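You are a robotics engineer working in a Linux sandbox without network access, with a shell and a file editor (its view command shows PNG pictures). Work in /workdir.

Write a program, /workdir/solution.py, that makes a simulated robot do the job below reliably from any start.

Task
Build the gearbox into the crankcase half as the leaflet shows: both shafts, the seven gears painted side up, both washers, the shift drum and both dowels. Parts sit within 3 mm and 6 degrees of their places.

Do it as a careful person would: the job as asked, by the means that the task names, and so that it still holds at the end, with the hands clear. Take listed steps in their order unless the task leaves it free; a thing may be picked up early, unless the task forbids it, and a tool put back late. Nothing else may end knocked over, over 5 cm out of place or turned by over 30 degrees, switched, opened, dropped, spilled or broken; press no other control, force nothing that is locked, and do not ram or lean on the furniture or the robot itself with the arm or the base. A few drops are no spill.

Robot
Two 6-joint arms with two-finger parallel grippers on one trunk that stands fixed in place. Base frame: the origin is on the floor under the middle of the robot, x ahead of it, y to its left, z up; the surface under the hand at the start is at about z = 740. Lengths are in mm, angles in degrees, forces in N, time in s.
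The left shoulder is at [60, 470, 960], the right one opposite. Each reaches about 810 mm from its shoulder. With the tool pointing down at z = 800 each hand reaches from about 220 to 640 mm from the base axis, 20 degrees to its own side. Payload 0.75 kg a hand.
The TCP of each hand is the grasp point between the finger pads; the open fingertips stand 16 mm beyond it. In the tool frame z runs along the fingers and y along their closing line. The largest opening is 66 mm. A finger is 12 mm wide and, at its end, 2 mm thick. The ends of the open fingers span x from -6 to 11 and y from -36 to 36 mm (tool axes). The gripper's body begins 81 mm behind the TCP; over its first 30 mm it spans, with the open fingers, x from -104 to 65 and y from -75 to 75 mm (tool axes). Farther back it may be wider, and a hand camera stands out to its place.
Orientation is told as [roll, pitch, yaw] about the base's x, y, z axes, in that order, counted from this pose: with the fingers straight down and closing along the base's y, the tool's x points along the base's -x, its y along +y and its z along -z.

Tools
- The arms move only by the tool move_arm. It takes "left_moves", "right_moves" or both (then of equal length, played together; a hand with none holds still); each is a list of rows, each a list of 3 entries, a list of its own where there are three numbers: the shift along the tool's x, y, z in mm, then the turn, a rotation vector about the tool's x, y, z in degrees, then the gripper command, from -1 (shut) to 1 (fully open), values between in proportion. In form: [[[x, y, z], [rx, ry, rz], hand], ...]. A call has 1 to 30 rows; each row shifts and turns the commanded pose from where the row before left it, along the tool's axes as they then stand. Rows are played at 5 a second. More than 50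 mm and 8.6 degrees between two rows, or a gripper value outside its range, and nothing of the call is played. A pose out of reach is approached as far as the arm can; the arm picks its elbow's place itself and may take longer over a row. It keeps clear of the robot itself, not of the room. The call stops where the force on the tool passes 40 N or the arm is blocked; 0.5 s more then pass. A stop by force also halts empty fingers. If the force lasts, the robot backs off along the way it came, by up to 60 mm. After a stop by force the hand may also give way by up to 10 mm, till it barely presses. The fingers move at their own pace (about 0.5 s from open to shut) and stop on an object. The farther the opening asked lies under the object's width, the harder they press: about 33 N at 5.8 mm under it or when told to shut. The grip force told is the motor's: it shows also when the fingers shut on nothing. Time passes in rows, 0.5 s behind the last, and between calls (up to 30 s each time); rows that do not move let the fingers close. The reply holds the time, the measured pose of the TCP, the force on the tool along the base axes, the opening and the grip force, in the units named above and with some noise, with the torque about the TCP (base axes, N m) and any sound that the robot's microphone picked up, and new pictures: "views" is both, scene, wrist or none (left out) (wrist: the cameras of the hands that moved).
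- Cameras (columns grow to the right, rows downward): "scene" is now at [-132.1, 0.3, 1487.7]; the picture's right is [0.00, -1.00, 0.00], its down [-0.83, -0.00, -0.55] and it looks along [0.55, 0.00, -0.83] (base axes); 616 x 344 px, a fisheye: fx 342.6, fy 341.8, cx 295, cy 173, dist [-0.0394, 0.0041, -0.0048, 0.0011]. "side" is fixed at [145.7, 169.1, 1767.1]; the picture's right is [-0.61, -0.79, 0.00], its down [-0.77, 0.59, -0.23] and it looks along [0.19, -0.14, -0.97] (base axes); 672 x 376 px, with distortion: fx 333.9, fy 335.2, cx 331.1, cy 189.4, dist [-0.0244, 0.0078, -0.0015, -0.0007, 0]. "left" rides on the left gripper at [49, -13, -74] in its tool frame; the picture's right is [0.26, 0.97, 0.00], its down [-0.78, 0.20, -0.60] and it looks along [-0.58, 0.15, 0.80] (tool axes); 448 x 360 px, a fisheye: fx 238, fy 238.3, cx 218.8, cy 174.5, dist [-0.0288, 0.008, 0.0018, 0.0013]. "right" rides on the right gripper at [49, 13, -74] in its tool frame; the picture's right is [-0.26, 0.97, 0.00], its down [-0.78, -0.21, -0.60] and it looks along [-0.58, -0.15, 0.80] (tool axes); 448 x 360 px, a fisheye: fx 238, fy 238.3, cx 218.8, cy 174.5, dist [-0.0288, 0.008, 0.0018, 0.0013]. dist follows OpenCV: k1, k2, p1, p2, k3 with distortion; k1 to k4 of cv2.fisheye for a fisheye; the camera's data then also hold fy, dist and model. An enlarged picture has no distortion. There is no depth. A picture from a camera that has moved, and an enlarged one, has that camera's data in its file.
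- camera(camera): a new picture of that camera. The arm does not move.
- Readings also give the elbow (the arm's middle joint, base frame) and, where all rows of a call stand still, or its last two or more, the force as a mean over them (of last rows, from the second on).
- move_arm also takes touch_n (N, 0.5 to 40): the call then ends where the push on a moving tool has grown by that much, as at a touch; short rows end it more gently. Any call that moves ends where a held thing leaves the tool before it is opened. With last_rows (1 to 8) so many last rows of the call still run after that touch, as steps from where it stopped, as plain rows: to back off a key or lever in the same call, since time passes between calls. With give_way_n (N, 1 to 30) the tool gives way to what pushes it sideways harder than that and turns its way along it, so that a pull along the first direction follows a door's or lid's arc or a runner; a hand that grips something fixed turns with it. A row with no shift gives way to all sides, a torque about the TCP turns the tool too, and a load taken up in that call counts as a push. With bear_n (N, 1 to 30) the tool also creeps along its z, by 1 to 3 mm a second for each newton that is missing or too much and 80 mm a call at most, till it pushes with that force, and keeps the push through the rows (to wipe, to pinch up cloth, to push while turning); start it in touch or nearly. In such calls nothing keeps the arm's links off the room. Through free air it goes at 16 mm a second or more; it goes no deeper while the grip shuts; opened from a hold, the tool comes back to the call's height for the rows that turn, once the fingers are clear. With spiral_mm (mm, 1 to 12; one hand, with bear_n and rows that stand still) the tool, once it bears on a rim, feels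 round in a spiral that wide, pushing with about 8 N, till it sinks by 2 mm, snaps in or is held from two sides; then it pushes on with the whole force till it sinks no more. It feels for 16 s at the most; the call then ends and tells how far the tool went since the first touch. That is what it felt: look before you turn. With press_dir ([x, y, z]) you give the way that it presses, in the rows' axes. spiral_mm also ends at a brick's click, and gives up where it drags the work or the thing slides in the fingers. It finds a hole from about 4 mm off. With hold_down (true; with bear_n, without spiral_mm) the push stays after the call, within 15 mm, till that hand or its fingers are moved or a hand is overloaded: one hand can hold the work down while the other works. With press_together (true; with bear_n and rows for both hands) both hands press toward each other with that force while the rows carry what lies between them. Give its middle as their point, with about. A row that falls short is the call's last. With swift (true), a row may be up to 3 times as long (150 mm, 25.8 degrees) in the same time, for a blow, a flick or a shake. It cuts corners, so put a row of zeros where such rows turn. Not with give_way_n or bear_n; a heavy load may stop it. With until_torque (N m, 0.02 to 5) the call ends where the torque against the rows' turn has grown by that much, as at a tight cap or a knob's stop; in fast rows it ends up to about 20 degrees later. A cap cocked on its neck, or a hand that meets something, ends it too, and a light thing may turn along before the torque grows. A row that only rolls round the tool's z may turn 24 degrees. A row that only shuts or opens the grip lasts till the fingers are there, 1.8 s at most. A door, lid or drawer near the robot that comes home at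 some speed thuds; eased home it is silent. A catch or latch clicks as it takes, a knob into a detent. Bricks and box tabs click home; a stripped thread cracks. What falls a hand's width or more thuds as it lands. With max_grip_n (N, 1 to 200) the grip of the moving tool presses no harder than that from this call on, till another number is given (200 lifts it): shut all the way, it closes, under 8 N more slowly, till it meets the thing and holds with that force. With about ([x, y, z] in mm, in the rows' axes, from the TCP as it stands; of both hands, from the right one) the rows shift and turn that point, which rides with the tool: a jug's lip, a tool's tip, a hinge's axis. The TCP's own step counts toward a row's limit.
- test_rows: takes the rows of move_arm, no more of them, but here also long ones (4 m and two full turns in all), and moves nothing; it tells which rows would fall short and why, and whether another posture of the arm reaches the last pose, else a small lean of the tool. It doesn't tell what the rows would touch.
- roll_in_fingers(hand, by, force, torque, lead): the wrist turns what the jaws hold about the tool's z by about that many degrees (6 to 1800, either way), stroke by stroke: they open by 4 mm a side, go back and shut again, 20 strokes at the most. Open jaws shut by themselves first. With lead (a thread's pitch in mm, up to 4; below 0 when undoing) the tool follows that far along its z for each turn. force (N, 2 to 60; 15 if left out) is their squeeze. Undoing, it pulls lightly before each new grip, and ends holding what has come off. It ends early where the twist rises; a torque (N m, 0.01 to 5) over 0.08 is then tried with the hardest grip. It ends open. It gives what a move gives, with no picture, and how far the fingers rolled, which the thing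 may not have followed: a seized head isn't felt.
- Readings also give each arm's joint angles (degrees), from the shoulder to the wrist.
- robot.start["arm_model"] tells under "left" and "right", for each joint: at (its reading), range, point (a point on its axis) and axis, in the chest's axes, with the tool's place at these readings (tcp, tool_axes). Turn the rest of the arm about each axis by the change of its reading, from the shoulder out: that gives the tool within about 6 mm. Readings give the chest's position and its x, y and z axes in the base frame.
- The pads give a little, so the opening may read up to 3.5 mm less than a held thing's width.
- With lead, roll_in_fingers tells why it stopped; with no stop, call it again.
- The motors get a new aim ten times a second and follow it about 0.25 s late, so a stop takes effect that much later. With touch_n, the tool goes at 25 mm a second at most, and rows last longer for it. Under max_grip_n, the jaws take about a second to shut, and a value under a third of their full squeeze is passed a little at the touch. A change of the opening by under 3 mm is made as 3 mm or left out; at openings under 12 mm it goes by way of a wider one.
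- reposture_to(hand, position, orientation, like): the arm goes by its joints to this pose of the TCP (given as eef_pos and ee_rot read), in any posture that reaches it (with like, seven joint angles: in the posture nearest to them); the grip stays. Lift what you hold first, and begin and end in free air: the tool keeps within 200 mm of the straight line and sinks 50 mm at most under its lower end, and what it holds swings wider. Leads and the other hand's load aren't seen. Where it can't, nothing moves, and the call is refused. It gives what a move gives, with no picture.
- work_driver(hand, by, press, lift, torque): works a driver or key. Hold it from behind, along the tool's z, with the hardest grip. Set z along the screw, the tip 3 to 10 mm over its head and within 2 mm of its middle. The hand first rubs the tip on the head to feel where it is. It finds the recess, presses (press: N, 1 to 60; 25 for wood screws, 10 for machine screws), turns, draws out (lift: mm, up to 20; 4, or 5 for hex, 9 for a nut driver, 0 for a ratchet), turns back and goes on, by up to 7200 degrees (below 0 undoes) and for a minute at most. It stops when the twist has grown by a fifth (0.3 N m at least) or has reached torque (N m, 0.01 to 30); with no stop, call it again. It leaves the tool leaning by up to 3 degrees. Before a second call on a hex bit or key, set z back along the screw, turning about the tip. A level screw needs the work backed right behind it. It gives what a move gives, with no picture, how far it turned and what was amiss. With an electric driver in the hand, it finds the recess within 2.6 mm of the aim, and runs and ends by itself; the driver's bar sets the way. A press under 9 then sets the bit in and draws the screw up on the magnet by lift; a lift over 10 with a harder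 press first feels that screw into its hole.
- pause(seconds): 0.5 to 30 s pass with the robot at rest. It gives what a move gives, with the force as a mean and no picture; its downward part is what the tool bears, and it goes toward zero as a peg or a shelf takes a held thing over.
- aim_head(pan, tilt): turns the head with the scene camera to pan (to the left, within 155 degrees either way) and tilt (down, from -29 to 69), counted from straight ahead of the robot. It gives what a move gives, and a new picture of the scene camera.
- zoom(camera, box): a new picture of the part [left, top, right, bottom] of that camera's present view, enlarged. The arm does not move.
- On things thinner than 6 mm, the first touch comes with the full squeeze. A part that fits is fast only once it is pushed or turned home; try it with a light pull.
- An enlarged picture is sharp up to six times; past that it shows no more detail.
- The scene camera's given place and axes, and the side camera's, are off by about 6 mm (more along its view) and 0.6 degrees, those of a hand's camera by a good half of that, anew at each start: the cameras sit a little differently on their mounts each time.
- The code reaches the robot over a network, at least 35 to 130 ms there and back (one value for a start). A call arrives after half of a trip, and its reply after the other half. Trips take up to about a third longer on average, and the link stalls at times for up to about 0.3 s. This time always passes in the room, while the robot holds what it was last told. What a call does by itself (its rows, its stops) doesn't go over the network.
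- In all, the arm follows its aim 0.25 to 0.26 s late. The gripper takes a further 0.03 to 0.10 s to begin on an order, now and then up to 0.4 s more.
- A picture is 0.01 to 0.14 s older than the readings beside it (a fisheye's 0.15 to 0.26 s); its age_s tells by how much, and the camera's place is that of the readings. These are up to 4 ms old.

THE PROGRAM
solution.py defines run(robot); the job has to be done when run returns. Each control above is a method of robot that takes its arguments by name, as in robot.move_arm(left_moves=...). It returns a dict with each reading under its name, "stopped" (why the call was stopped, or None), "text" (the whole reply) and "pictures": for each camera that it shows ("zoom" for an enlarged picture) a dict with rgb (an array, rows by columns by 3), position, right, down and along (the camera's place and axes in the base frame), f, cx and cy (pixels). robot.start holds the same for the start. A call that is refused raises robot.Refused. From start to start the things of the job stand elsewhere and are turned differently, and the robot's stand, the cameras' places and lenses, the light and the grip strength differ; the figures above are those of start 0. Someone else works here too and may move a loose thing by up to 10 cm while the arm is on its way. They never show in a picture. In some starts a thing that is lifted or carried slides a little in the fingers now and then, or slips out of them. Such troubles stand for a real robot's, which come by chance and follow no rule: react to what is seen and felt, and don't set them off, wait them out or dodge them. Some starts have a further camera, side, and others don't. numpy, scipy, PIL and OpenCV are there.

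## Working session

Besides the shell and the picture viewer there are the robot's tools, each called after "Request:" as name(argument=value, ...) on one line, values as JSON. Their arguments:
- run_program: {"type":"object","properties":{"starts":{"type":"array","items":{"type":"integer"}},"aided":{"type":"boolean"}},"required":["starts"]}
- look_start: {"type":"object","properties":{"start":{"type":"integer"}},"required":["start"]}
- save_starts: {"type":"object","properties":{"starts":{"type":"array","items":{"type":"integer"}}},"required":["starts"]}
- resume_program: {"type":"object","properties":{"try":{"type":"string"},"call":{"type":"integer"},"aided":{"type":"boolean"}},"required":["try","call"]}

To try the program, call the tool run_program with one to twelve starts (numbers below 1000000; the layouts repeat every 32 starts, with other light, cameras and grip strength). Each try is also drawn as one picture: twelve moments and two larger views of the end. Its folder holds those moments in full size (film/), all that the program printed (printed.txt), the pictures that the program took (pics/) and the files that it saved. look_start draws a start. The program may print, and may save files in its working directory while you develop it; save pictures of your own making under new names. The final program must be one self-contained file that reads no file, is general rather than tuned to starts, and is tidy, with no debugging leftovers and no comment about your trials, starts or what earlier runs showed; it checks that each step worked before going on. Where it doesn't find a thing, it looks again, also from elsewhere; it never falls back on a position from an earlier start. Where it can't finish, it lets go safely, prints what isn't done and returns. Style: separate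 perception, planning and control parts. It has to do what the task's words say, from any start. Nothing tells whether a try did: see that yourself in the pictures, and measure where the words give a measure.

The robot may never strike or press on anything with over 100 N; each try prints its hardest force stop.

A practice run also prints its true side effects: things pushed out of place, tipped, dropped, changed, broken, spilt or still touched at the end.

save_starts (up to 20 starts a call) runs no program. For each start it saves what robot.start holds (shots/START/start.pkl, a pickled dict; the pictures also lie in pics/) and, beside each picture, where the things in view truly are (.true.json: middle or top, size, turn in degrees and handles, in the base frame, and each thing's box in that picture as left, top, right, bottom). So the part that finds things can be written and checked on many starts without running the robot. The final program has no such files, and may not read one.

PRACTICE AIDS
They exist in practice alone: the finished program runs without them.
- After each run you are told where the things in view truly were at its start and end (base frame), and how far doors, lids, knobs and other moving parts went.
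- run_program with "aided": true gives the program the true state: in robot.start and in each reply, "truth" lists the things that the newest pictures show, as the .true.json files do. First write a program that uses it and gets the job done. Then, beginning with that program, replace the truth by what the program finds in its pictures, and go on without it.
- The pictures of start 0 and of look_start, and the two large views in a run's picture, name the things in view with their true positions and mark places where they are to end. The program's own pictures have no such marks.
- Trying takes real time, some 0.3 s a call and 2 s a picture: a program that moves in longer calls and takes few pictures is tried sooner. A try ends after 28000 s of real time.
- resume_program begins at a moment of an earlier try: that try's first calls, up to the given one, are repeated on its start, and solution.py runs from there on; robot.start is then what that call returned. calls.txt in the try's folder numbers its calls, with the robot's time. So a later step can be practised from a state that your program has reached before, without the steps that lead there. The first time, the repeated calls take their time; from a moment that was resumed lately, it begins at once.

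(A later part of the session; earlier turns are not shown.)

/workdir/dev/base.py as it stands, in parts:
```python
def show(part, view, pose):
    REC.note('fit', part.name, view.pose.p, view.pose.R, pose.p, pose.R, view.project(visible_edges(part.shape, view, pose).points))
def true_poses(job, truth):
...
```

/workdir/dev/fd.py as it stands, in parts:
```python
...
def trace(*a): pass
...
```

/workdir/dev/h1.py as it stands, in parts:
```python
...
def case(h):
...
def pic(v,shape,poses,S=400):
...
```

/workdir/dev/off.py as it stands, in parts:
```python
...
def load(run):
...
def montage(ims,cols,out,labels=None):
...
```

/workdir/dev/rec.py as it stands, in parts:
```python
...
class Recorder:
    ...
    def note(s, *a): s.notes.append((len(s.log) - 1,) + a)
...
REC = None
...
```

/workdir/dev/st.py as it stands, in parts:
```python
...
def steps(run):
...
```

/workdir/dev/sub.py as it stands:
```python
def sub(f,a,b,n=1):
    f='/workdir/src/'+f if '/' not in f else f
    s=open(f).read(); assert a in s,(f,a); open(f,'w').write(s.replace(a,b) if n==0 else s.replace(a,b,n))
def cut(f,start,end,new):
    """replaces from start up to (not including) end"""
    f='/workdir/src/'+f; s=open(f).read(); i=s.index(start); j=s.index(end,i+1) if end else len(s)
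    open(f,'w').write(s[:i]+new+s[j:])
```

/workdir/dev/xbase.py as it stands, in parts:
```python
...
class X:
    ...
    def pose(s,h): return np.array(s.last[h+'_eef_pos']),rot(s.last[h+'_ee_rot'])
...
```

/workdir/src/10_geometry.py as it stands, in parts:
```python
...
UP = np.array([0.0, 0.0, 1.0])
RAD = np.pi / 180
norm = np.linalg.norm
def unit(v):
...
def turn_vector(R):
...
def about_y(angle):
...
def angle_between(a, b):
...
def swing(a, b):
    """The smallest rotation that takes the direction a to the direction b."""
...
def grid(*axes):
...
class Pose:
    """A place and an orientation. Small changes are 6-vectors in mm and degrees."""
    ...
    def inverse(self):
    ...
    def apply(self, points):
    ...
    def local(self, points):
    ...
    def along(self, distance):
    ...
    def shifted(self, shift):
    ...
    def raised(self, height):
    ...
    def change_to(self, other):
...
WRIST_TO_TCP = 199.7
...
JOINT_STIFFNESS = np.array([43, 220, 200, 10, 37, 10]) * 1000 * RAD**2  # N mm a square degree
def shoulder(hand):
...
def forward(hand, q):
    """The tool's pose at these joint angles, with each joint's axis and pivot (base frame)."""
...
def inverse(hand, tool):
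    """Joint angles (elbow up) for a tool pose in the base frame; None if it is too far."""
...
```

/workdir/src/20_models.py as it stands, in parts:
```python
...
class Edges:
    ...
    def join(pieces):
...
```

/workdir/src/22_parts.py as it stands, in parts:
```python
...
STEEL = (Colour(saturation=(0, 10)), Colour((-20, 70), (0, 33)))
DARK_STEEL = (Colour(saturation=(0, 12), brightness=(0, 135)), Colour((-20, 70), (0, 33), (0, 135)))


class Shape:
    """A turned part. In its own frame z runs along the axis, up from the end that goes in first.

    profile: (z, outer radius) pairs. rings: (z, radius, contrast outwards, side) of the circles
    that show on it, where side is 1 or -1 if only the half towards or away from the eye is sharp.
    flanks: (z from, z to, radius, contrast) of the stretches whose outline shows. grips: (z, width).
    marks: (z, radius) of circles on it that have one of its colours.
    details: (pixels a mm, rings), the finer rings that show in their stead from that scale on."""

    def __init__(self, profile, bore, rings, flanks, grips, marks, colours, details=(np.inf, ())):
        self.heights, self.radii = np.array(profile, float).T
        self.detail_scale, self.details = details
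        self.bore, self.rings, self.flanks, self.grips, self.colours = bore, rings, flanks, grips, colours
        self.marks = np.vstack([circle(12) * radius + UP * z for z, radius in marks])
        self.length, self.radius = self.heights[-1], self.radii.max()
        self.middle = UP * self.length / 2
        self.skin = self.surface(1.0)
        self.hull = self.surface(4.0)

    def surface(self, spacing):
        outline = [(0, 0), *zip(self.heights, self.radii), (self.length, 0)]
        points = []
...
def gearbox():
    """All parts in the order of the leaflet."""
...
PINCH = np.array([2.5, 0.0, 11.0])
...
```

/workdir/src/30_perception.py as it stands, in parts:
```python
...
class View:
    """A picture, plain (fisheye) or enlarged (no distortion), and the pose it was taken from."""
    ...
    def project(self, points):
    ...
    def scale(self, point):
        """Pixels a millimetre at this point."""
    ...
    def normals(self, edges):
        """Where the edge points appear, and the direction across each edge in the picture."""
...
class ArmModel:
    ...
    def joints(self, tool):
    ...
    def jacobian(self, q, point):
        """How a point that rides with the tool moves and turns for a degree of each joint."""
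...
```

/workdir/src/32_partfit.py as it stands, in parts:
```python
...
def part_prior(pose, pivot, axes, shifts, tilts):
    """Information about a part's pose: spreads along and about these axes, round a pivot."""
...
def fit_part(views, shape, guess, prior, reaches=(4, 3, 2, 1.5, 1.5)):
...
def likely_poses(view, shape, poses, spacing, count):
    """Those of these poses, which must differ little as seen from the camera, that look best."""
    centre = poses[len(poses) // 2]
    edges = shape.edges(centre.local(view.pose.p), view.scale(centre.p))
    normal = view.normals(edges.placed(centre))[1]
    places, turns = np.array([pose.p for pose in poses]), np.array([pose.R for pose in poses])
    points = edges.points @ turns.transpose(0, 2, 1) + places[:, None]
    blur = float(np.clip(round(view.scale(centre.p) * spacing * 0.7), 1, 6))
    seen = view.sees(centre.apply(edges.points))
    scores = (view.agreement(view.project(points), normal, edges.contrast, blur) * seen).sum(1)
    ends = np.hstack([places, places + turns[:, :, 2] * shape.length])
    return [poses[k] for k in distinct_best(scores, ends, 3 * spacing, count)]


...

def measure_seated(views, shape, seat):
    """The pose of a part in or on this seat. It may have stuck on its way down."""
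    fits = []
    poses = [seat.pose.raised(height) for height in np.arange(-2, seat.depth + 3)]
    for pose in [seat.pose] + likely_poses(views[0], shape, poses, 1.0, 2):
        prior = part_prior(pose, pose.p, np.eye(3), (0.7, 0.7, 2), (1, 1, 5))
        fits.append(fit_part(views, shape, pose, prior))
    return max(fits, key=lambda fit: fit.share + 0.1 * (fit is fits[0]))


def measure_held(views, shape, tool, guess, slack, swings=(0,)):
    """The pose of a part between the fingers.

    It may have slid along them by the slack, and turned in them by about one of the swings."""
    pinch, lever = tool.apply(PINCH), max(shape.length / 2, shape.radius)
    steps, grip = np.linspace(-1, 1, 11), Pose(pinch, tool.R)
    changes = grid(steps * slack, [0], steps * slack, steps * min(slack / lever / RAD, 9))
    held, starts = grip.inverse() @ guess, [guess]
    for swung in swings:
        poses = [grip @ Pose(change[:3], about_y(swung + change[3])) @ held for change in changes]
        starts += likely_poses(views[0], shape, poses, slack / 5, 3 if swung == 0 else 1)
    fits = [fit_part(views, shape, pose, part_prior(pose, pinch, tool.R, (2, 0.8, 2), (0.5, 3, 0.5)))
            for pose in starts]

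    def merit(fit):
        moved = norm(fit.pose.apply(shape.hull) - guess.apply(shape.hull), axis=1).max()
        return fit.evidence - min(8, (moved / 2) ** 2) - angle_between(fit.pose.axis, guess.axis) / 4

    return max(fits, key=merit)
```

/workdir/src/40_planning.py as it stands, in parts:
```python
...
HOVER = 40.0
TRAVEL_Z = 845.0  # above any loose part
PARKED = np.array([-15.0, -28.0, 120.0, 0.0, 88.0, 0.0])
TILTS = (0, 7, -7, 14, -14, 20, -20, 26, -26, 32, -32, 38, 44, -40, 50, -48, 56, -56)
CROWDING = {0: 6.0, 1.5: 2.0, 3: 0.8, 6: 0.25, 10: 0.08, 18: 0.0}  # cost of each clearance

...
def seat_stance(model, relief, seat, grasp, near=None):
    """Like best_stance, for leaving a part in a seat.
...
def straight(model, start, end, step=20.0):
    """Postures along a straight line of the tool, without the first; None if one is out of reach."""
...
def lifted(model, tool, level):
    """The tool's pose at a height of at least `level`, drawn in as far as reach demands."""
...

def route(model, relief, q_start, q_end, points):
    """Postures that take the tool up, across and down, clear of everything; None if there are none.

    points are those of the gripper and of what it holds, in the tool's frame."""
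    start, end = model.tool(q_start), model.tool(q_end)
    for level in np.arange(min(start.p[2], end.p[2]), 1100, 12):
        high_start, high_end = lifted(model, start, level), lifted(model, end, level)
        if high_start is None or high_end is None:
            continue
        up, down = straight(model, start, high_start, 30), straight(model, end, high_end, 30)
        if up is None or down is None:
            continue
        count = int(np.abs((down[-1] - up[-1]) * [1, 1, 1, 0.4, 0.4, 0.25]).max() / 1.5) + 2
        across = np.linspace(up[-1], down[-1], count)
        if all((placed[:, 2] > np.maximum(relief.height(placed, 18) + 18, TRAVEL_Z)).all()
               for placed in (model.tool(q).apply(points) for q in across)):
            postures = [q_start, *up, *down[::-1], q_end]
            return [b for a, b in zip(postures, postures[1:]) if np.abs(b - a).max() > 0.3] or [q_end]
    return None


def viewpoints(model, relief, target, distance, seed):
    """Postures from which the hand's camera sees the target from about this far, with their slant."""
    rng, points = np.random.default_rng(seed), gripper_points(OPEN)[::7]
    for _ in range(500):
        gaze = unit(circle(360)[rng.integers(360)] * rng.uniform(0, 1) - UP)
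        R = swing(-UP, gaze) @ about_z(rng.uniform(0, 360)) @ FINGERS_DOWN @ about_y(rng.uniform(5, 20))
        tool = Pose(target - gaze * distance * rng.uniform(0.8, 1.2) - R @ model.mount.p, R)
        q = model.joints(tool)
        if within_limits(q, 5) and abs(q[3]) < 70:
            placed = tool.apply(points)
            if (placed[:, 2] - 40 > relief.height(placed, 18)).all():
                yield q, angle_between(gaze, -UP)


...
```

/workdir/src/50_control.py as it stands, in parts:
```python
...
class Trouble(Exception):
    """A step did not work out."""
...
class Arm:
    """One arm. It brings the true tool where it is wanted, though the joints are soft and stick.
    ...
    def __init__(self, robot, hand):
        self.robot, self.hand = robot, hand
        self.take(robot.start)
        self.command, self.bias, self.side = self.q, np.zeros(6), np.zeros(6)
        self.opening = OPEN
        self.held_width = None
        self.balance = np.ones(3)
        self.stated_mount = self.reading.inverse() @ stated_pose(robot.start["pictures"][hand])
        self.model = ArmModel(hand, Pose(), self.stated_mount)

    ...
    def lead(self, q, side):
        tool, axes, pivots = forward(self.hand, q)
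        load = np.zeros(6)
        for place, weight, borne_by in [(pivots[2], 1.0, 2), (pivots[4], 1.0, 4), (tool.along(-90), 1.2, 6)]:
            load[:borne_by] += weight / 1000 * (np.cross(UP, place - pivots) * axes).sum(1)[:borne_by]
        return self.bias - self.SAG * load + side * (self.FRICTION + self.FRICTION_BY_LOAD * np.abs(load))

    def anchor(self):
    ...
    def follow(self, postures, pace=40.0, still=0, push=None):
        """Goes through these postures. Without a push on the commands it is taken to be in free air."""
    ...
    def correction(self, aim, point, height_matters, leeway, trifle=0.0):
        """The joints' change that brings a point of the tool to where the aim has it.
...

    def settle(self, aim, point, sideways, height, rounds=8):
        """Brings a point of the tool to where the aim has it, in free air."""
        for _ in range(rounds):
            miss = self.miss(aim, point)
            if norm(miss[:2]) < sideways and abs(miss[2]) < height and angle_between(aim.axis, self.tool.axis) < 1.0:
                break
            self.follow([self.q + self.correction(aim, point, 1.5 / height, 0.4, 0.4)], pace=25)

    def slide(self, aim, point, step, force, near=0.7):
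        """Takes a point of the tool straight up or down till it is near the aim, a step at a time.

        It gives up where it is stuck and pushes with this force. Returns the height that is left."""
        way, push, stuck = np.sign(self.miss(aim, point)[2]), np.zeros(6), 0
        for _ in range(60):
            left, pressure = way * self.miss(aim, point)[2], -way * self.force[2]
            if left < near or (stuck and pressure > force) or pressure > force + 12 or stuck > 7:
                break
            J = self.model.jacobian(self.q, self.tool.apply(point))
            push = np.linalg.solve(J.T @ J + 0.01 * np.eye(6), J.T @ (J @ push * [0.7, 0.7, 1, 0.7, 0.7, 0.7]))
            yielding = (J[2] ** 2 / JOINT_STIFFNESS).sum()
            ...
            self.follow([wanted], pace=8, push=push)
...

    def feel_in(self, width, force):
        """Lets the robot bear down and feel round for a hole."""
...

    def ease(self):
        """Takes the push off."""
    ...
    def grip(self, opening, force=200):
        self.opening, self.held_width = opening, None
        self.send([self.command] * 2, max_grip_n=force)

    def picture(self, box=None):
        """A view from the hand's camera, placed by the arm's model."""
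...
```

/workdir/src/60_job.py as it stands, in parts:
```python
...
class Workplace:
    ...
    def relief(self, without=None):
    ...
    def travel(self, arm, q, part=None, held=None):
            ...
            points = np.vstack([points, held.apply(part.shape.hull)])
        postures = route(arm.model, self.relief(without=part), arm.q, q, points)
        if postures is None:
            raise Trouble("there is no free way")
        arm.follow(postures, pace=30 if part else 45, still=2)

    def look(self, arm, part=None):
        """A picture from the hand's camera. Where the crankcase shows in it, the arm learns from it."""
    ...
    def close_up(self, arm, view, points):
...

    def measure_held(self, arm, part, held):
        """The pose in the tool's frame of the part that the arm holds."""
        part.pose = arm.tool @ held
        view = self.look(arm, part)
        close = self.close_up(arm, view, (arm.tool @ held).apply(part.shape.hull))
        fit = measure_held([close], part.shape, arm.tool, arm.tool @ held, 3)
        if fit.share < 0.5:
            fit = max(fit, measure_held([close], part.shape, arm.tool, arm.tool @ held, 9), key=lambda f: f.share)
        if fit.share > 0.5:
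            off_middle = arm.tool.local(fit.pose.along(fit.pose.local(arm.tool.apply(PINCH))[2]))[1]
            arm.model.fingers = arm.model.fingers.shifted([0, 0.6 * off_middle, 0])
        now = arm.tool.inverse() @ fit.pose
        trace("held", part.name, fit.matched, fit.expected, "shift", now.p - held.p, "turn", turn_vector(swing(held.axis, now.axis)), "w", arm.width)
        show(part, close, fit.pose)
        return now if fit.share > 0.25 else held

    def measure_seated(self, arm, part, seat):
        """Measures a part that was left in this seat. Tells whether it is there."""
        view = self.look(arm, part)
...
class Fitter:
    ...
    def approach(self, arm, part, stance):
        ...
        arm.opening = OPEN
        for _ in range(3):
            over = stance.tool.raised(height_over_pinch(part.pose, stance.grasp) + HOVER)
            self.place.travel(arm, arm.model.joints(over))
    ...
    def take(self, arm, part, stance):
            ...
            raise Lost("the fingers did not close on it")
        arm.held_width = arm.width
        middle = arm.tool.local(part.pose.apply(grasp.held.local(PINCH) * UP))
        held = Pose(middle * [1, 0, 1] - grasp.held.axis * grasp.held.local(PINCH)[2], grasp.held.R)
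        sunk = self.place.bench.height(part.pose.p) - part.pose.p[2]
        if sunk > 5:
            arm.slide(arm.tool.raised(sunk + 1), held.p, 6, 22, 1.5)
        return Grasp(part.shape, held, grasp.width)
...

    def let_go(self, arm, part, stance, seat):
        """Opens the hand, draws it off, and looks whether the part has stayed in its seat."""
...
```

View /workdir/view/a.png

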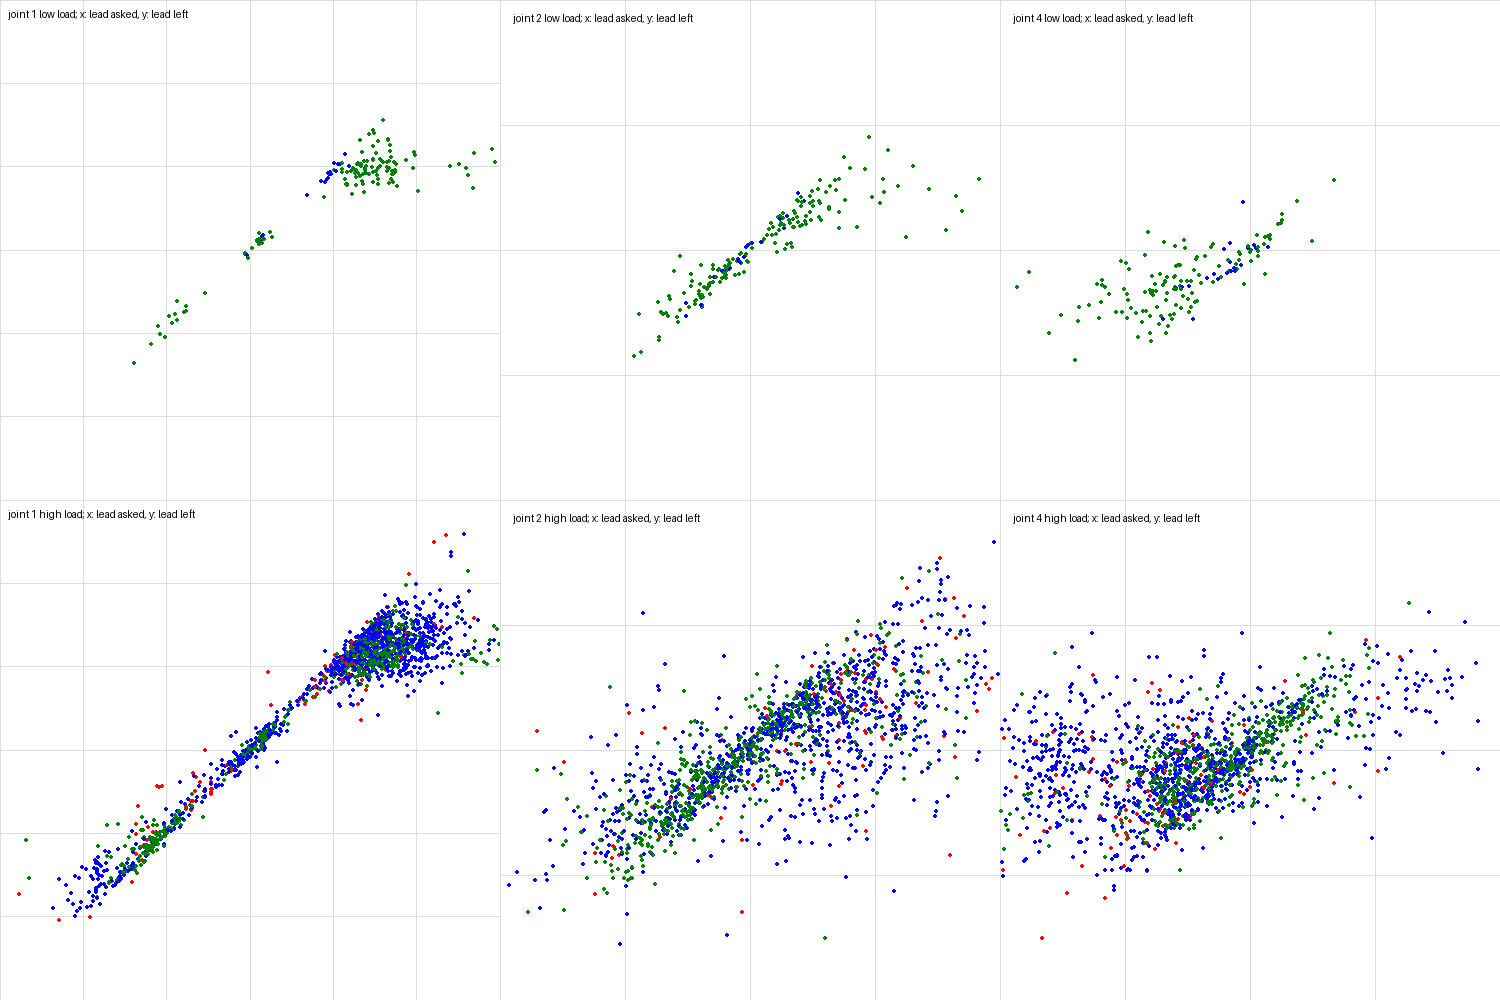

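```bash
cd /workdir; cat > dev/st3.py <<'EOF'
exec(open('/workdir/dev/fd.py').read())
S=pickle.load(open('/workdir/dev/steps.pkl','rb'))
# runs of single-row calls in which shoulder, elbow and wrist keep moving the same way
runs=[];cur=[]
for s in S:
    d=s['q1']-s['q0']; ok=len(s['c'])<=3 and d[1]>0.1 and abs(d[4])>0.1
    if ok and cur and cur[-1]['i']==s['i']-1: cur.append(s)
    else:
        if len(cur)>=6: runs.append(cur)
        cur=[s] if ok else []
for r in runs[3:60:9]:
    print(r[0]['run'],r[0]['i'],r[0]['h'],r[0]['q1'].round(),r[0]['w'])
    for s in r[:8]: print('   n',len(s['c'])-1,'moved',(s['q1']-s['q0']),'lead',s['c'][-1]-s['q1'], 'dt',round(s['dt'],1))
EOF
python3 dev/st3.py
```

```text
016_start0 353 right [ 50.  48.  48.   7.  80. -44.] 33.0
   n 2 moved [ 0.09  1.05  0.51  0.12 -1.33 -0.32] lead [ 0.18 -0.67  0.13 -0.01 -0.27  0.14] dt 1.0
   n 2 moved [-0.03  0.42  1.15 -0.03 -1.49 -0.21] lead [-0.13 -0.38 -0.02  0.12 -0.21  0.01] dt 1.0
   n 2 moved [-0.02  0.64  1.23 -0.02 -1.78 -0.24] lead [-0.07 -0.37 -0.29  0.15  0.1   0.05] dt 0.9
   n 2 moved [-0.04  0.98  0.29  0.11 -1.06 -0.02] lead [ 0.16 -0.58  0.33  0.05 -0.42 -0.11] dt 1.0
   n 2 moved [ 0.01  0.48  1.43 -0.02 -1.99 -0.02] lead [ 0.27 -0.33 -0.24 -0.02  0.09 -0.16] dt 1.0
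   n 1 moved [ 0.04  0.25  0.23 -0.06 -0.54 -0.  ] lead [ 0.26 -0.32 -0.12  0.12 -0.05 -0.02] dt 0.7
016_start7 149 left [ 48.  48.  50.   8.  63. -24.] 54.8
   n 2 moved [ 0.02  0.19  0.3   0.18 -0.54 -0.12] lead [-0.16 -0.63 -0.07  0.1  -0.32 -0.18] dt 0.9
   n 1 moved [-0.19  0.18  0.25  0.1  -0.4  -0.28] lead [-0.16 -0.7   0.06  0.18 -0.38 -0.06] dt 0.8
   n 1 moved [ 0.01  0.29  0.25  0.06 -0.42  0.  ] lead [ 0.16 -0.88  0.17  0.1  -0.41 -0.05] dt 0.7
   n 2 moved [ 0.12  0.56  1.97  0.08 -2.22 -0.15] lead [-0.02 -0.55 -0.88  0.33  0.25 -0.32] dt 1.2
   n 2 moved [-0.03  1.23 -0.19  0.12 -0.8  -0.5 ] lead [-0.16 -0.76 -0.1   0.28 -0.45  0.05] dt 0.9
   n 2 moved [-0.01  0.82  0.48  0.28 -1.11 -0.04] lead [-0.09 -0.67 -0.06  0.11 -0.52 -0.29] dt 1.0
   n 2 moved [-0.06  0.97  0.45  0.2  -1.38 -0.44] lead [-0.25 -0.72 -0.04  0.12 -0.33 -0.06] dt 0.9
   n 2 moved [-0.05  0.6   0.69  0.23 -1.24 -0.24] lead [-0.12 -0.6  -0.22  0.07 -0.21 -0.12] dt 1.0
016_start22 332 right [ 39.  38.  68.   1.  56. -14.] 34.8
   n 2 moved [-0.09  0.27  0.31 -0.02 -0.38 -0.1 ] lead [ 0.02 -0.38 -0.22  0.13 -0.23 -0.09] dt 0.9
   n 1 moved [ 0.14  0.3   0.04 -0.02 -0.44  0.15] lead [ 0.13 -0.36 -0.18  0.05 -0.09  0.08] dt 0.8
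   n 1 moved [-0.02  0.16  0.18 -0.01 -0.15 -0.13] lead [-0.16 -0.39 -0.02  0.17 -0.39 -0.12] dt 0.8
   n 2 moved [-0.05  1.08  0.55 -0.03 -1.53  0.04] lead [-0.03 -0.47 -0.01  0.24 -0.15 -0.33] dt 1.0
   n 2 moved [ 0.01  0.76  1.    0.01 -1.79 -0.31] lead [ 0.21 -0.35 -0.21  0.24  0.1  -0.03] dt 1.0
   n 2 moved [ 0.03  0.4   0.7   0.04 -1.2  -0.01] lead [ 0.23 -0.11 -0.36  0.2   0.1  -0.14] dt 0.9
```

```bash
cd /workdir; cat > dev/st4.py <<'EOF'
exec(open('/workdir/dev/fd.py').read())
S=pickle.load(open('/workdir/dev/steps.pkl','rb'))
Z=[s for s in S if np.abs(s['c'][-1]-s['c'][0]).max()<1e-6 and s['w']>65 and s['g']<2]
D=np.array([s['q1']-s['q0'] for s in Z]); print(len(Z),'still calls: rms move',np.sqrt((D**2).mean(0)),'max',np.abs(D).max(0))
# elbow lead residual while it slips downward
X=[];Y=[];I=[]
for a,s in zip(S,S[1:]):
    d=s['q1']-s['q0']; w=s['c'][-1]-s['c'][0]
    if len(s['c'])<=3 and d[2]>0.25 and s['q1'][2]<58 and s['g']>5:
        h=s['h']; P=forward(h,s['c'][-1])[0]; wr=P.along(-WRIST_TO_TCP); rad=unit(wr-shoulder(h))
        k=300*np.sin((s['q1'][2]-11.2)/2*RAD)*RAD
        y=(s['c'][-1][2]-s['q1'][2]+Arm.SAG[2]*s['load'][0][2])
        last=s['c'][-1]-s['c'][-2]
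        X.append([1,(np.round(P.p)-P.p)@rad/k,last[2],last[1],last[4],w[2],s['dt']-0.2*len(s['c']),(s['c'][0]-s['q0'])[2],(s['c'][-1]-s['q1'])[1]]); Y.append(y); I.append(k)
X=np.array(X);Y=np.array(Y);print(len(Y),Y.mean(),Y.std(),np.mean(I))
for j,n in enumerate('1 round last2 last1 last4 whole2 dt prevlead shlead'.split()):
    if j: print(n,round(np.corrcoef(X[:,j],Y)[0,1],2))
b=np.linalg.lstsq(X,Y,rcond=None)[0]; print(b,(Y-X@b).std())
for lo,hi in [(30,50),(50,60),(60,75),(75,100),(100,160)]:
    y=[(s['c'][-1][2]-s['q1'][2]+Arm.SAG[2]*s['load'][0][2]) for s in S if len(s['c'])<=6 and (s['q1']-s['q0'])[2]>0.25 and lo<s['q1'][2]<hi]
    print(lo,hi,len(y),round(np.median(y),2),round(1.48*np.median(np.abs(y-np.median(y))),2))
EOF
python3 dev/st4.py
```

```text
147 still calls: rms move [0.04 0.14 0.3  0.12 0.25 0.15] max [0.19 0.67 1.62 0.54 1.1  0.78]
396 0.18288968652833346 0.5399738965742983 1.634365218978258
round 0.09
last2 0.15
last1 -0.18
last4 -0.08
whole2 0.12
dt 0.01
prevlead 0.66
shlead -0.45
[-0.06  0.16 -0.27  0.03  0.1   0.49  0.05  0.61 -0.14] 0.35870145388143726
30 50 293 0.24 0.52
50 60 210 0.15 0.42
60 75 57 0.27 0.22
75 100 66 0.34 0.35
100 160 42 0.34 0.22
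```

```bash
cd /workdir; python3 - <<'EOF'
exec(open('/workdir/dev/sub.py').read())
cut('32_partfit.py','def measure_held',None,'''def slid_poses(view, shape, tool, guess, slack, swings=(0,)):
    """The likely poses of a held part that may have slid by the slack and turned by one of the swings."""
    steps, grip = np.linspace(-1, 1, 11), Pose(tool.apply(PINCH), tool.R)
    lever = max(shape.length / 2, shape.radius)
    changes = grid(steps * slack, [0], steps * slack, steps[::2] * min(slack / lever / RAD, 6))
    held, likely = grip.inverse() @ guess, [guess]
    for swung in swings:
        poses = [grip @ Pose(change[:3], about_y(swung + change[3])) @ held for change in changes]
        likely += likely_poses(view, shape, poses, slack / 5, 3 if swung == 0 else 1)
    return likely


def measure_held(view, shape, tool, guess, starts):
    """The pose of a part between the fingers, fitted from these starts. The nearer the guess, the likelier."""
    def merit(fit):
        moved = norm(fit.pose.apply(shape.hull) - guess.apply(shape.hull), axis=1).max()
        return fit.evidence - min(8, (moved / 2) ** 2) - angle_between(fit.pose.axis, guess.axis) / 4

    priors = [part_prior(pose, tool.apply(PINCH), tool.R, (2, 0.8, 2), (0.5, 3, 0.5)) for pose in starts]
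    return max((fit_part([view], shape, pose, prior) for pose, prior in zip(starts, priors)), key=merit)

''')
sub('32_partfit.py','''    centre = poses[len(poses) // 2]
    edges = shape.edges(centre.local(view.pose.p), view.scale(centre.p))
    normal = view.normals(edges.placed(centre))[1]
    places, turns = np.array([pose.p for pose in poses]), np.array([pose.R for pose in poses])
''','''    places, turns = np.array([pose.p for pose in poses]), np.array([pose.R for pose in poses])
    centre = poses[norm(places - places.mean(0), axis=1).argmin()]
    edges = shape.edges(centre.local(view.pose.p), view.scale(centre.p))
    normal = view.normals(edges.placed(centre))[1]
''')
cut('60_job.py','    def measure_held','    def measure_seated','''    def measure_held(self, arm, part, held):
        """The pose in the tool's frame of the part that the arm holds; None if it cannot be made out."""
        shape, part.pose = part.shape, arm.tool @ held
        view = self.look(arm, part)
        tool, guess = arm.tool, arm.tool @ held
        rough = measure_held(view, shape, tool, guess, slid_poses(view, shape, tool, guess, 9, range(-36, 37, 12))).pose
        close = self.close_up(arm, view, np.vstack([guess.apply(shape.hull), rough.apply(shape.hull)]))
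        starts = [start for pose in (guess, rough) for start in slid_poses(close, shape, tool, pose, 2.5)]
        fit = measure_held(close, shape, tool, guess, starts)
        if fit.share > 0.5:
            off_middle = tool.local(fit.pose.along(fit.pose.local(tool.apply(PINCH))[2]))[1]
            arm.model.fingers = arm.model.fingers.shifted([0, 0.6 * off_middle, 0])
        now = arm.tool.inverse() @ fit.pose
        trace("held", part.name, fit.matched, fit.expected, "shift", now.p - held.p, "turn", turn_vector(swing(held.axis, now.axis)), "w", arm.width)
        show(part, close, fit.pose, tool=tool, guess=guess, width=arm.width, balance=arm.balance)
        return now if fit.share > 0.25 else None

''')
cut('40_planning.py','def route(','def viewpoints','''def route(model, relief, q_start, q_end, points, loaded):
    """Postures that take the tool up, across and down, clear of everything; None if there are none.

    points are those of the gripper and of what it holds, in the tool's frame. A loaded hand
    stays as low as it can, so that nothing falls far."""
    def least_height(pose):
        placed = pose.apply(points)
        floor = np.maximum(relief.height(placed, 18) + 18, CARRY_Z if loaded else TRAVEL_Z)
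        return pose.p[2] + (floor - placed[:, 2]).max()

    count = int(np.abs((q_end - q_start) * [1, 1, 1, 0.4, 0.4, 0.25]).max() / 1.5) + 2
    way = [model.tool(q) for q in np.linspace(q_start, q_end, count)]
    start, end = way[0], way[-1]
    places = np.array([pose.p[:2] for pose in way])
    ramps = norm(places[:, None] - places, axis=2) * STEEPEST
    heights = np.array([pose.p[2] for pose in way])
    if loaded:
        heights[1:-1] = 0
    across = way
    for _ in range(5):
        heights = (np.maximum(heights, [least_height(pose) for pose in across]) - ramps).max(1)
        across = [lifted(model, pose.raised(min(0, z - pose.p[2])), z) for pose, z in zip(way, heights)]
        if None in across:
            return None
        if all(pose.p[2] > least_height(pose) - 1 for pose in across):
            up, down = straight(model, start, across[0], 30), straight(model, end, across[-1], 30)
            if up is None or down is None:
                return None
            postures = [q_start, *up, *(model.joints(pose) for pose in across), *down[::-1], q_end]
            return thinned(model, postures)[1:]
    return None


def thinned(model, postures):
    """These postures without those that lie on the way between the others anyhow."""
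    shares = np.linspace(0, 1, 60)[:, None]
    chord = postures[0] + (postures[-1] - postures[0]) * shares
    strays = [norm((chord - q) * [1, 1, 1, 0.4, 0.4, 0.1], axis=1).min() for q in postures]
    worst = int(np.argmax(strays))
    if strays[worst] < 0.45:
        return [postures[0], postures[-1]]
    return thinned(model, postures[:worst + 1])[:-1] + thinned(model, postures[worst:])


''')
sub('40_planning.py','thinned(model, postures','thinned(postures',0)
sub('40_planning.py','''    shares = np.linspace(0, 1, 60)[:, None]
    chord = postures[0] + (postures[-1] - postures[0]) * shares
    strays = [norm((chord - q) * [1, 1, 1, 0.4, 0.4, 0.1], axis=1).min() for q in postures]
    worst = int(np.argmax(strays))
    if strays[worst] < 0.45:
''','''    offsets = (np.array(postures) - postures[0]) * [1, 1, 1, 0.4, 0.4, 0.15]
    shares = np.clip(offsets @ offsets[-1] / (offsets[-1] @ offsets[-1] + 1e-9), 0, 1)
    strays = norm(offsets - shares[:, None] * offsets[-1], axis=1)
    worst = int(strays.argmax())
    if strays[worst] < 0.25:
''')
sub('40_planning.py','''TRAVEL_Z = 845.0  # above any loose part
''','''TRAVEL_Z = 845.0  # above any loose part
CARRY_Z = 815.0  # above the small ones and the crankcase
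STEEPEST = 2.0
''')
sub('60_job.py','''arm.q, q, points)
''','''arm.q, q, points, bool(part))
''')
sub('60_job.py','pace=30 if part else 45','pace=15 if part else 45')
# control
cut('50_control.py','    def slide(','    def feel_in','''    def slide(self, aim, point, step, force, near=0.7, play=0.0):
        """Takes a point of the tool straight up or down till it is near the aim, a step at a time.

        A sideways miss within the play is left, so that a hole or a shaft can guide the part.
        It gives up where it is stuck and pushes with this force. Returns the height that is left."""
        way, push, stuck = np.sign(self.miss(aim, point)[2]), 0.0, 0
        for _ in range(60):
            miss = self.miss(aim, point)
            left, pressure = way * miss[2], -way * (self.force[2] + self.payload)
            if left < near or (stuck > 1 and pressure > force) or pressure > force + 8 or stuck > 7:
                break
            rise = self.model.jacobian(self.q, self.tool.apply(point))[2]
            yielding = (rise**2 / JOINT_STIFFNESS).sum()
            stride = min(left, step, yielding * (4 if pressure > force - 2 else 16))
            excused = miss * [1, 1, 0] * min(1, play / (norm(miss[:2]) + 1e-6))
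            goal = aim.raised(-way * (left - stride)).shifted(-excused)
            self.follow([self.q + self.correction(goal, point, 6, 1.2)], 8, push=way * push * rise / JOINT_STIFFNESS)
            lag = stride - (left - way * self.miss(aim, point)[2])
            stuck = stuck + 1 if lag > 0.6 * stride else 0
            push = max(-1.0, push + 0.6 * lag / yielding + 0.8 * (stuck > 1))
        return way * self.miss(aim, point)[2]

''')
sub('50_control.py','''        return self.bias - self.SAG * load + side * (self.FRICTION + self.FRICTION_BY_LOAD * np.abs(load))
''','''        burden = self.payload * (np.cross(UP, tool.p - pivots) * axes).sum(1) * RAD / JOINT_STIFFNESS
        return self.bias - self.SAG * load - burden + side * (self.FRICTION + self.FRICTION_BY_LOAD * np.abs(load))
''')
sub('50_control.py','''        self.held_width = None
        self.balance''','''        self.held_width, self.payload = None, 0.0
        self.balance''')
sub('50_control.py','''            self.held_width = None
            raise Lost''','''            self.held_width, self.payload = None, 0.0
            raise Lost''')
sub('50_control.py','self.opening, self.held_width = opening, None','self.opening, self.held_width, self.payload = opening, None, 0.0')
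sub('50_control.py','rounds=8):','rounds=5):')
sub('22_parts.py','''        self.hull = self.surface(4.0)
''','''        self.hull = self.surface(4.0)
        radii = np.interp(np.arange(0.25, self.length, 0.5), self.heights, self.radii)
        self.weight = np.pi * (radii**2 - bore**2).sum() * 0.5 * STEEL_WEIGHT
''')
sub('22_parts.py','''class Shape:''','''STEEL_WEIGHT = 7.0e-5  # N a cubic mm


class Shape:''')
sub('22_parts.py','''(0, 33), (0, 135)))


STEEL_WEIGHT''','''(0, 33), (0, 135)))
STEEL_WEIGHT''')
f='60_job.py'
sub(f,'''        arm.held_width = arm.width
        middle = arm.tool.local(part.pose.apply(grasp.held.local(PINCH) * UP))
        held = Pose(middle * [1, 0, 1] - grasp.held.axis * grasp.held.local(PINCH)[2], grasp.held.R)
''','''        arm.held_width, arm.payload = arm.width, part.shape.weight
        height = grasp.held.local(PINCH)[2]
        middle, axis = arm.tool.local(part.pose.along(height)), unit(part.pose.axis @ arm.tool.R * [1, 0, 1])
        held = Pose(middle * [1, 0, 1] - axis * height, swing(grasp.held.axis, axis) @ grasp.held.R)
''')
sub(f,"arm.slide(arm.tool.raised(sunk + 1), held.p, 6, 22, 1.5)","arm.slide(arm.tool.raised(sunk + 1), held.p, 6, 22, 1.5, 0.5)")
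cut(f,'''        for _ in range(3):
            over = stance.tool.raised(seat.mouth''','    def let_go','''        for attempt in range(3):
            over = stance.tool.raised(seat.mouth - (stance.tool @ grasp.held).p[2] + 22 + 12 * (attempt == 2))
            self.place.travel(arm, arm.model.joints(over), part, grasp.held)
            held = self.place.measure_held(arm, part, grasp.held)
            if held is None:
                continue
            grasp.held = held
            planned, stance = stance.tool, seat_stance(arm.model, relief, seat, grasp, stance.tool)
            if stance is None:
                raise Trouble("it sits badly in the fingers")
            trace("replanned", round(stance.cost, 1), planned.change_to(stance.tool))
            if norm(planned.change_to(stance.tool)[3:]) < 8 or attempt == 2:
                return stance
        raise Trouble("it cannot be made out in the fingers")

    def insert(self, arm, stance, seat):
        """Lowers the part into its seat."""
        aim, foot = stance.tool, stance.grasp.held.p
        depth = seat.mouth - aim.apply(foot)[2]
        arm.settle(aim.raised(depth + 11), foot, 2.0, 5)
        if seat.depth == 0:
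            arm.settle(aim.raised(5), foot, 3, 3)
            arm.slide(aim.raised(-2), foot, 2.5, 7, 0.9, 1.5)
        else:
            arm.slide(aim.raised(depth + 3), foot, 3, 8, 1.5)
            arm.settle(aim.raised(depth + 3), foot, 1.0 if seat.carrier else 0.7, 3, 3)
            trace("over mouth", arm.miss(aim.raised(depth), foot))
            inside = aim.raised(max(0, depth - 6))
            left = arm.slide(inside, foot, 3, 7, 1.5, 0.4)
            trace("entered", round(left, 1), arm.miss(aim, foot), arm.force)
            if left > 2.5:
                arm.feel_in(3, 6)
                if arm.miss(inside, foot)[2] < -2.5:
                    raise Trouble("it does not find its way in")
            left = arm.slide(aim, foot, 12 if seat.carrier else 4, 11, 2 if seat.carrier else 1, 0.7)
            trace("down", round(left, 1), arm.miss(aim, foot), arm.force)
            if left > max(3.5, depth - 8):
                raise Trouble("it does not go in")
        if arm.force[2] + arm.payload > 7:
            arm.ease()

''')
sub('/workdir/dev/base.py','''def show(part, view, pose):
    REC.note('fit', part.name, view.pose.p, view.pose.R, pose.p, pose.R, view''','''def show(part, view, pose, **k):
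    k = {a: (b.p, b.R) if isinstance(b, Pose) else b for a, b in k.items()}
    REC.note('fit', part.name, view.pose.p, view.pose.R, pose.p, pose.R, k, view''')
EOF
cat > dev/h8.py <<'EOF'
exec(open('/workdir/dev/h1.py').read())
from multiprocessing import Pool
def one(h):
    v,part,tool,g=case(h); t=time.time(); sh=part.shape
    plain=View(picture(LOGS[h['run']],h['i']-1),v.pose,h['balance'],v.blockers)
    rough=measure_held(plain,sh,tool,g,slid_poses(plain,sh,tool,g,9,range(-36,37,12)))
    f=measure_held(v,sh,tool,g,[s for p in (g,rough.pose) for s in slid_poses(v,sh,tool,p,2.5)])
    def d(f):
        a,b=tool.inverse()@g,tool.inverse()@f.pose
        return f"{f.matched:3d}/{f.expected:3d} {b.p-a.p} {turn_vector(swing(a.axis,b.axis))[1]:5.1f}"
    same=norm(f.pose.apply(part.shape.hull)-rough.pose.apply(part.shape.hull),axis=1).max()
    big=norm(f.pose.p-g.p)>2.5 or same>2.5 or f.share<0.45
    return f"{h['run'][9:]}:{h['i']} {h['name'][:16]:16s} {d(f)}"+(f"  ROUGH {d(rough)}" if same>2.5 else '')+f' {time.time()-t:.1f}s' if big else None
with Pool(2) as P: R=P.map(one,H)
print('\n'.join(r for r in R if r))
EOF
OMP_NUM_THREADS=1 python3 dev/h8.py; python3 -c "
exec(open('/workdir/dev/fd.py').read())
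print([(p.name,round(p.shape.weight,1)) for p in gearbox()])"
```

```text
0:66 main shaft       131/183 [-3.88 -0.75 -0.28]  -2.9  ROUGH 140/183 [-1.29 -0.96 -0.22]  -1.5 1.0s
0:132 red gear          64/ 79 [1.87 1.24 6.39]  -1.2 0.6s
0:454 main shaft's was  42/ 85 [ 4.09  0.23 -4.28]  -0.5 0.7s
0:508 left dowel        87/ 97 [ 0.44  0.37 -0.85]  -1.2  ROUGH  34/ 69 [ 0.33 -0.11  1.89]   2.5 0.6s
0:512 left dowel        52/ 91 [ 0.24 -0.68  5.26]   9.0  ROUGH  37/ 60 [-0.33 -0.8   0.42]  -0.7 0.6s
0:516 left dowel        53/ 90 [ 0.86 -0.51  4.61]   9.7  ROUGH  39/ 61 [-0.14 -0.76  0.27]  -0.3 0.6s
0:520 left dowel        47/ 88 [-0.92 -0.82  2.85]   2.0  ROUGH  36/ 61 [-0.34 -0.81  0.84]  -0.3 0.7s
0:523 left dowel        37/ 89 [2.81 0.03 1.79]   6.5  ROUGH  40/ 63 [-2.73  0.03  0.62]  -6.6 0.6s
2:74 main shaft       114/187 [1.47 0.99 1.97]   0.8  ROUGH 114/189 [-1.01  0.36  2.89]  -0.7 1.2s
2:417 main shaft's was  29/ 87 [ 1.22 -0.17 -1.46]   0.3 0.9s
2:476 shift drum       100/206 [21.82  0.61 -2.44]  20.3 1.3s
2:501 shift drum        99/206 [21.62  0.69 -2.38]  20.2 1.3s
2:518 shift drum       132/206 [21.51  0.7  -2.31]  20.1 1.1s
7:113 countershaft     127/167 [-3.24  0.9  -0.18]  -4.1 1.2s
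7:228 blue gear         63/ 84 [-0.43 -0.08  0.18]  -0.9  ROUGH  66/ 85 [-1.57 -0.29  0.89]  -5.9 0.9s
7:403 shift drum       132/262 [-2.49  1.85  1.72]  -0.7  ROUGH  72/174 [-1.49  1.1   2.92]   1.1 1.2s
7:443 left dowel        76/ 89 [ 0.61 -0.25 -1.47]  -0.7  ROUGH  37/ 60 [-1.14 -0.31  1.08]  -0.7 0.7s
7:475 right dowel       81/ 94 [-2.04  0.43 -1.91]  -0.1 0.7s
7:478 right dowel       58/ 92 [-3.16 -0.94  3.49]  -3.6  ROUGH  30/ 67 [ 0.94  0.25 -0.8 ]   0.2 0.7s
18:88 main shaft        67/102 [-1.47  0.54 -0.68]  -1.4  ROUGH  65/105 [-2.16 -0.29  4.2 ]  -2.9 1.3s
18:287 green gear        46/ 70 [ 1.64 -0.05  1.54]  -1.1  ROUGH  47/ 72 [ 0.29 -0.63 -0.82]  -8.7 0.6s
22:446 countershaft's w  38/ 86 [ 0.82  0.18 -1.31]   0.4 0.6s
22:504 shift drum       161/266 [-0.48  0.32  0.1 ]  -0.2  ROUGH  83/172 [ 0.07 -0.04  2.02]   1.4 1.1s
22:534 left dowel        87/103 [ 0.09  0.12 -2.02]  -0.7  ROUGH  47/ 68 [-2.09  0.3   1.58]  -0.7 0.7s
22:575 right dowel       84/102 [ 0.29  0.16 -1.54]  -0.8  ROUGH  44/ 77 [ 0.45 -0.26  1.53]   2.3 0.8s
22:578 right dowel       58/ 99 [ 0.13  0.04 -0.14]   0.3  ROUGH  40/ 73 [ 0.26  0.71 -3.68]  -4.5 0.7s
22:581 right dowel       71/ 99 [-1.55 -0.59  1.63]  -2.7  ROUGH  52/ 81 [ 0.4  -0.31 -0.07]  -0.2 0.5s
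24:86 main shaft        91/129 [-2.65  0.79 -0.72]  -2.7 0.8s
[('main shaft', np.float64(1.8)), ('countershaft', np.float64(1.5)), ('red gear', np.float64(1.9)), ('yellow gear', np.float64(1.4)), ('green gear', np.float64(1.0)), ('blue gear', np.float64(0.7)), ('white gear', np.float64(0.3)), ('orange gear', np.float64(0.6)), ('purple gear', np.float64(0.9)), ("countershaft's washer", np.float64(0.0)), ("main shaft's washer", np.float64(0.0)), ('shift drum', np.float64(4.4)), ('left dowel', np.float64(0.0)), ('right dowel', np.float64(0.0))]
```

```bash
cd /workdir; cat > dev/h9.py <<'EOF'
exec(open('/workdir/dev/h1.py').read())
ims=[];L=[]
for h in H:
    if h['name']=='main shaft':
        v,part,tool,g=case(h); sh=part.shape; f=measure_held(v,sh,tool,g,slid_poses(v,sh,tool,g,2.5))
        c=v.project(f.pose.along(25)); im=pic(v,sh,[f.pose],448*5); x,y=(c*5).astype(int); y=max(y,220)
        ims.append(im[y-220:y+220,x-200:x+200]); L.append(f"{h['run']}:{h['i']}")
log,_=load('/workdir/runs/016_start0'); 
notes=[n for n in _ if n[1]=='fit' and n[2]=='main shaft']
for n in notes[:3:2]:
    im=picture(log,n[0])['rgb']; ims.append(cv2.resize(im,(400,400))); L.append(n[0])
montage(ims,4,'a.png',L)
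EOF
python3 dev/h9.py
```

```text
(no output)
```

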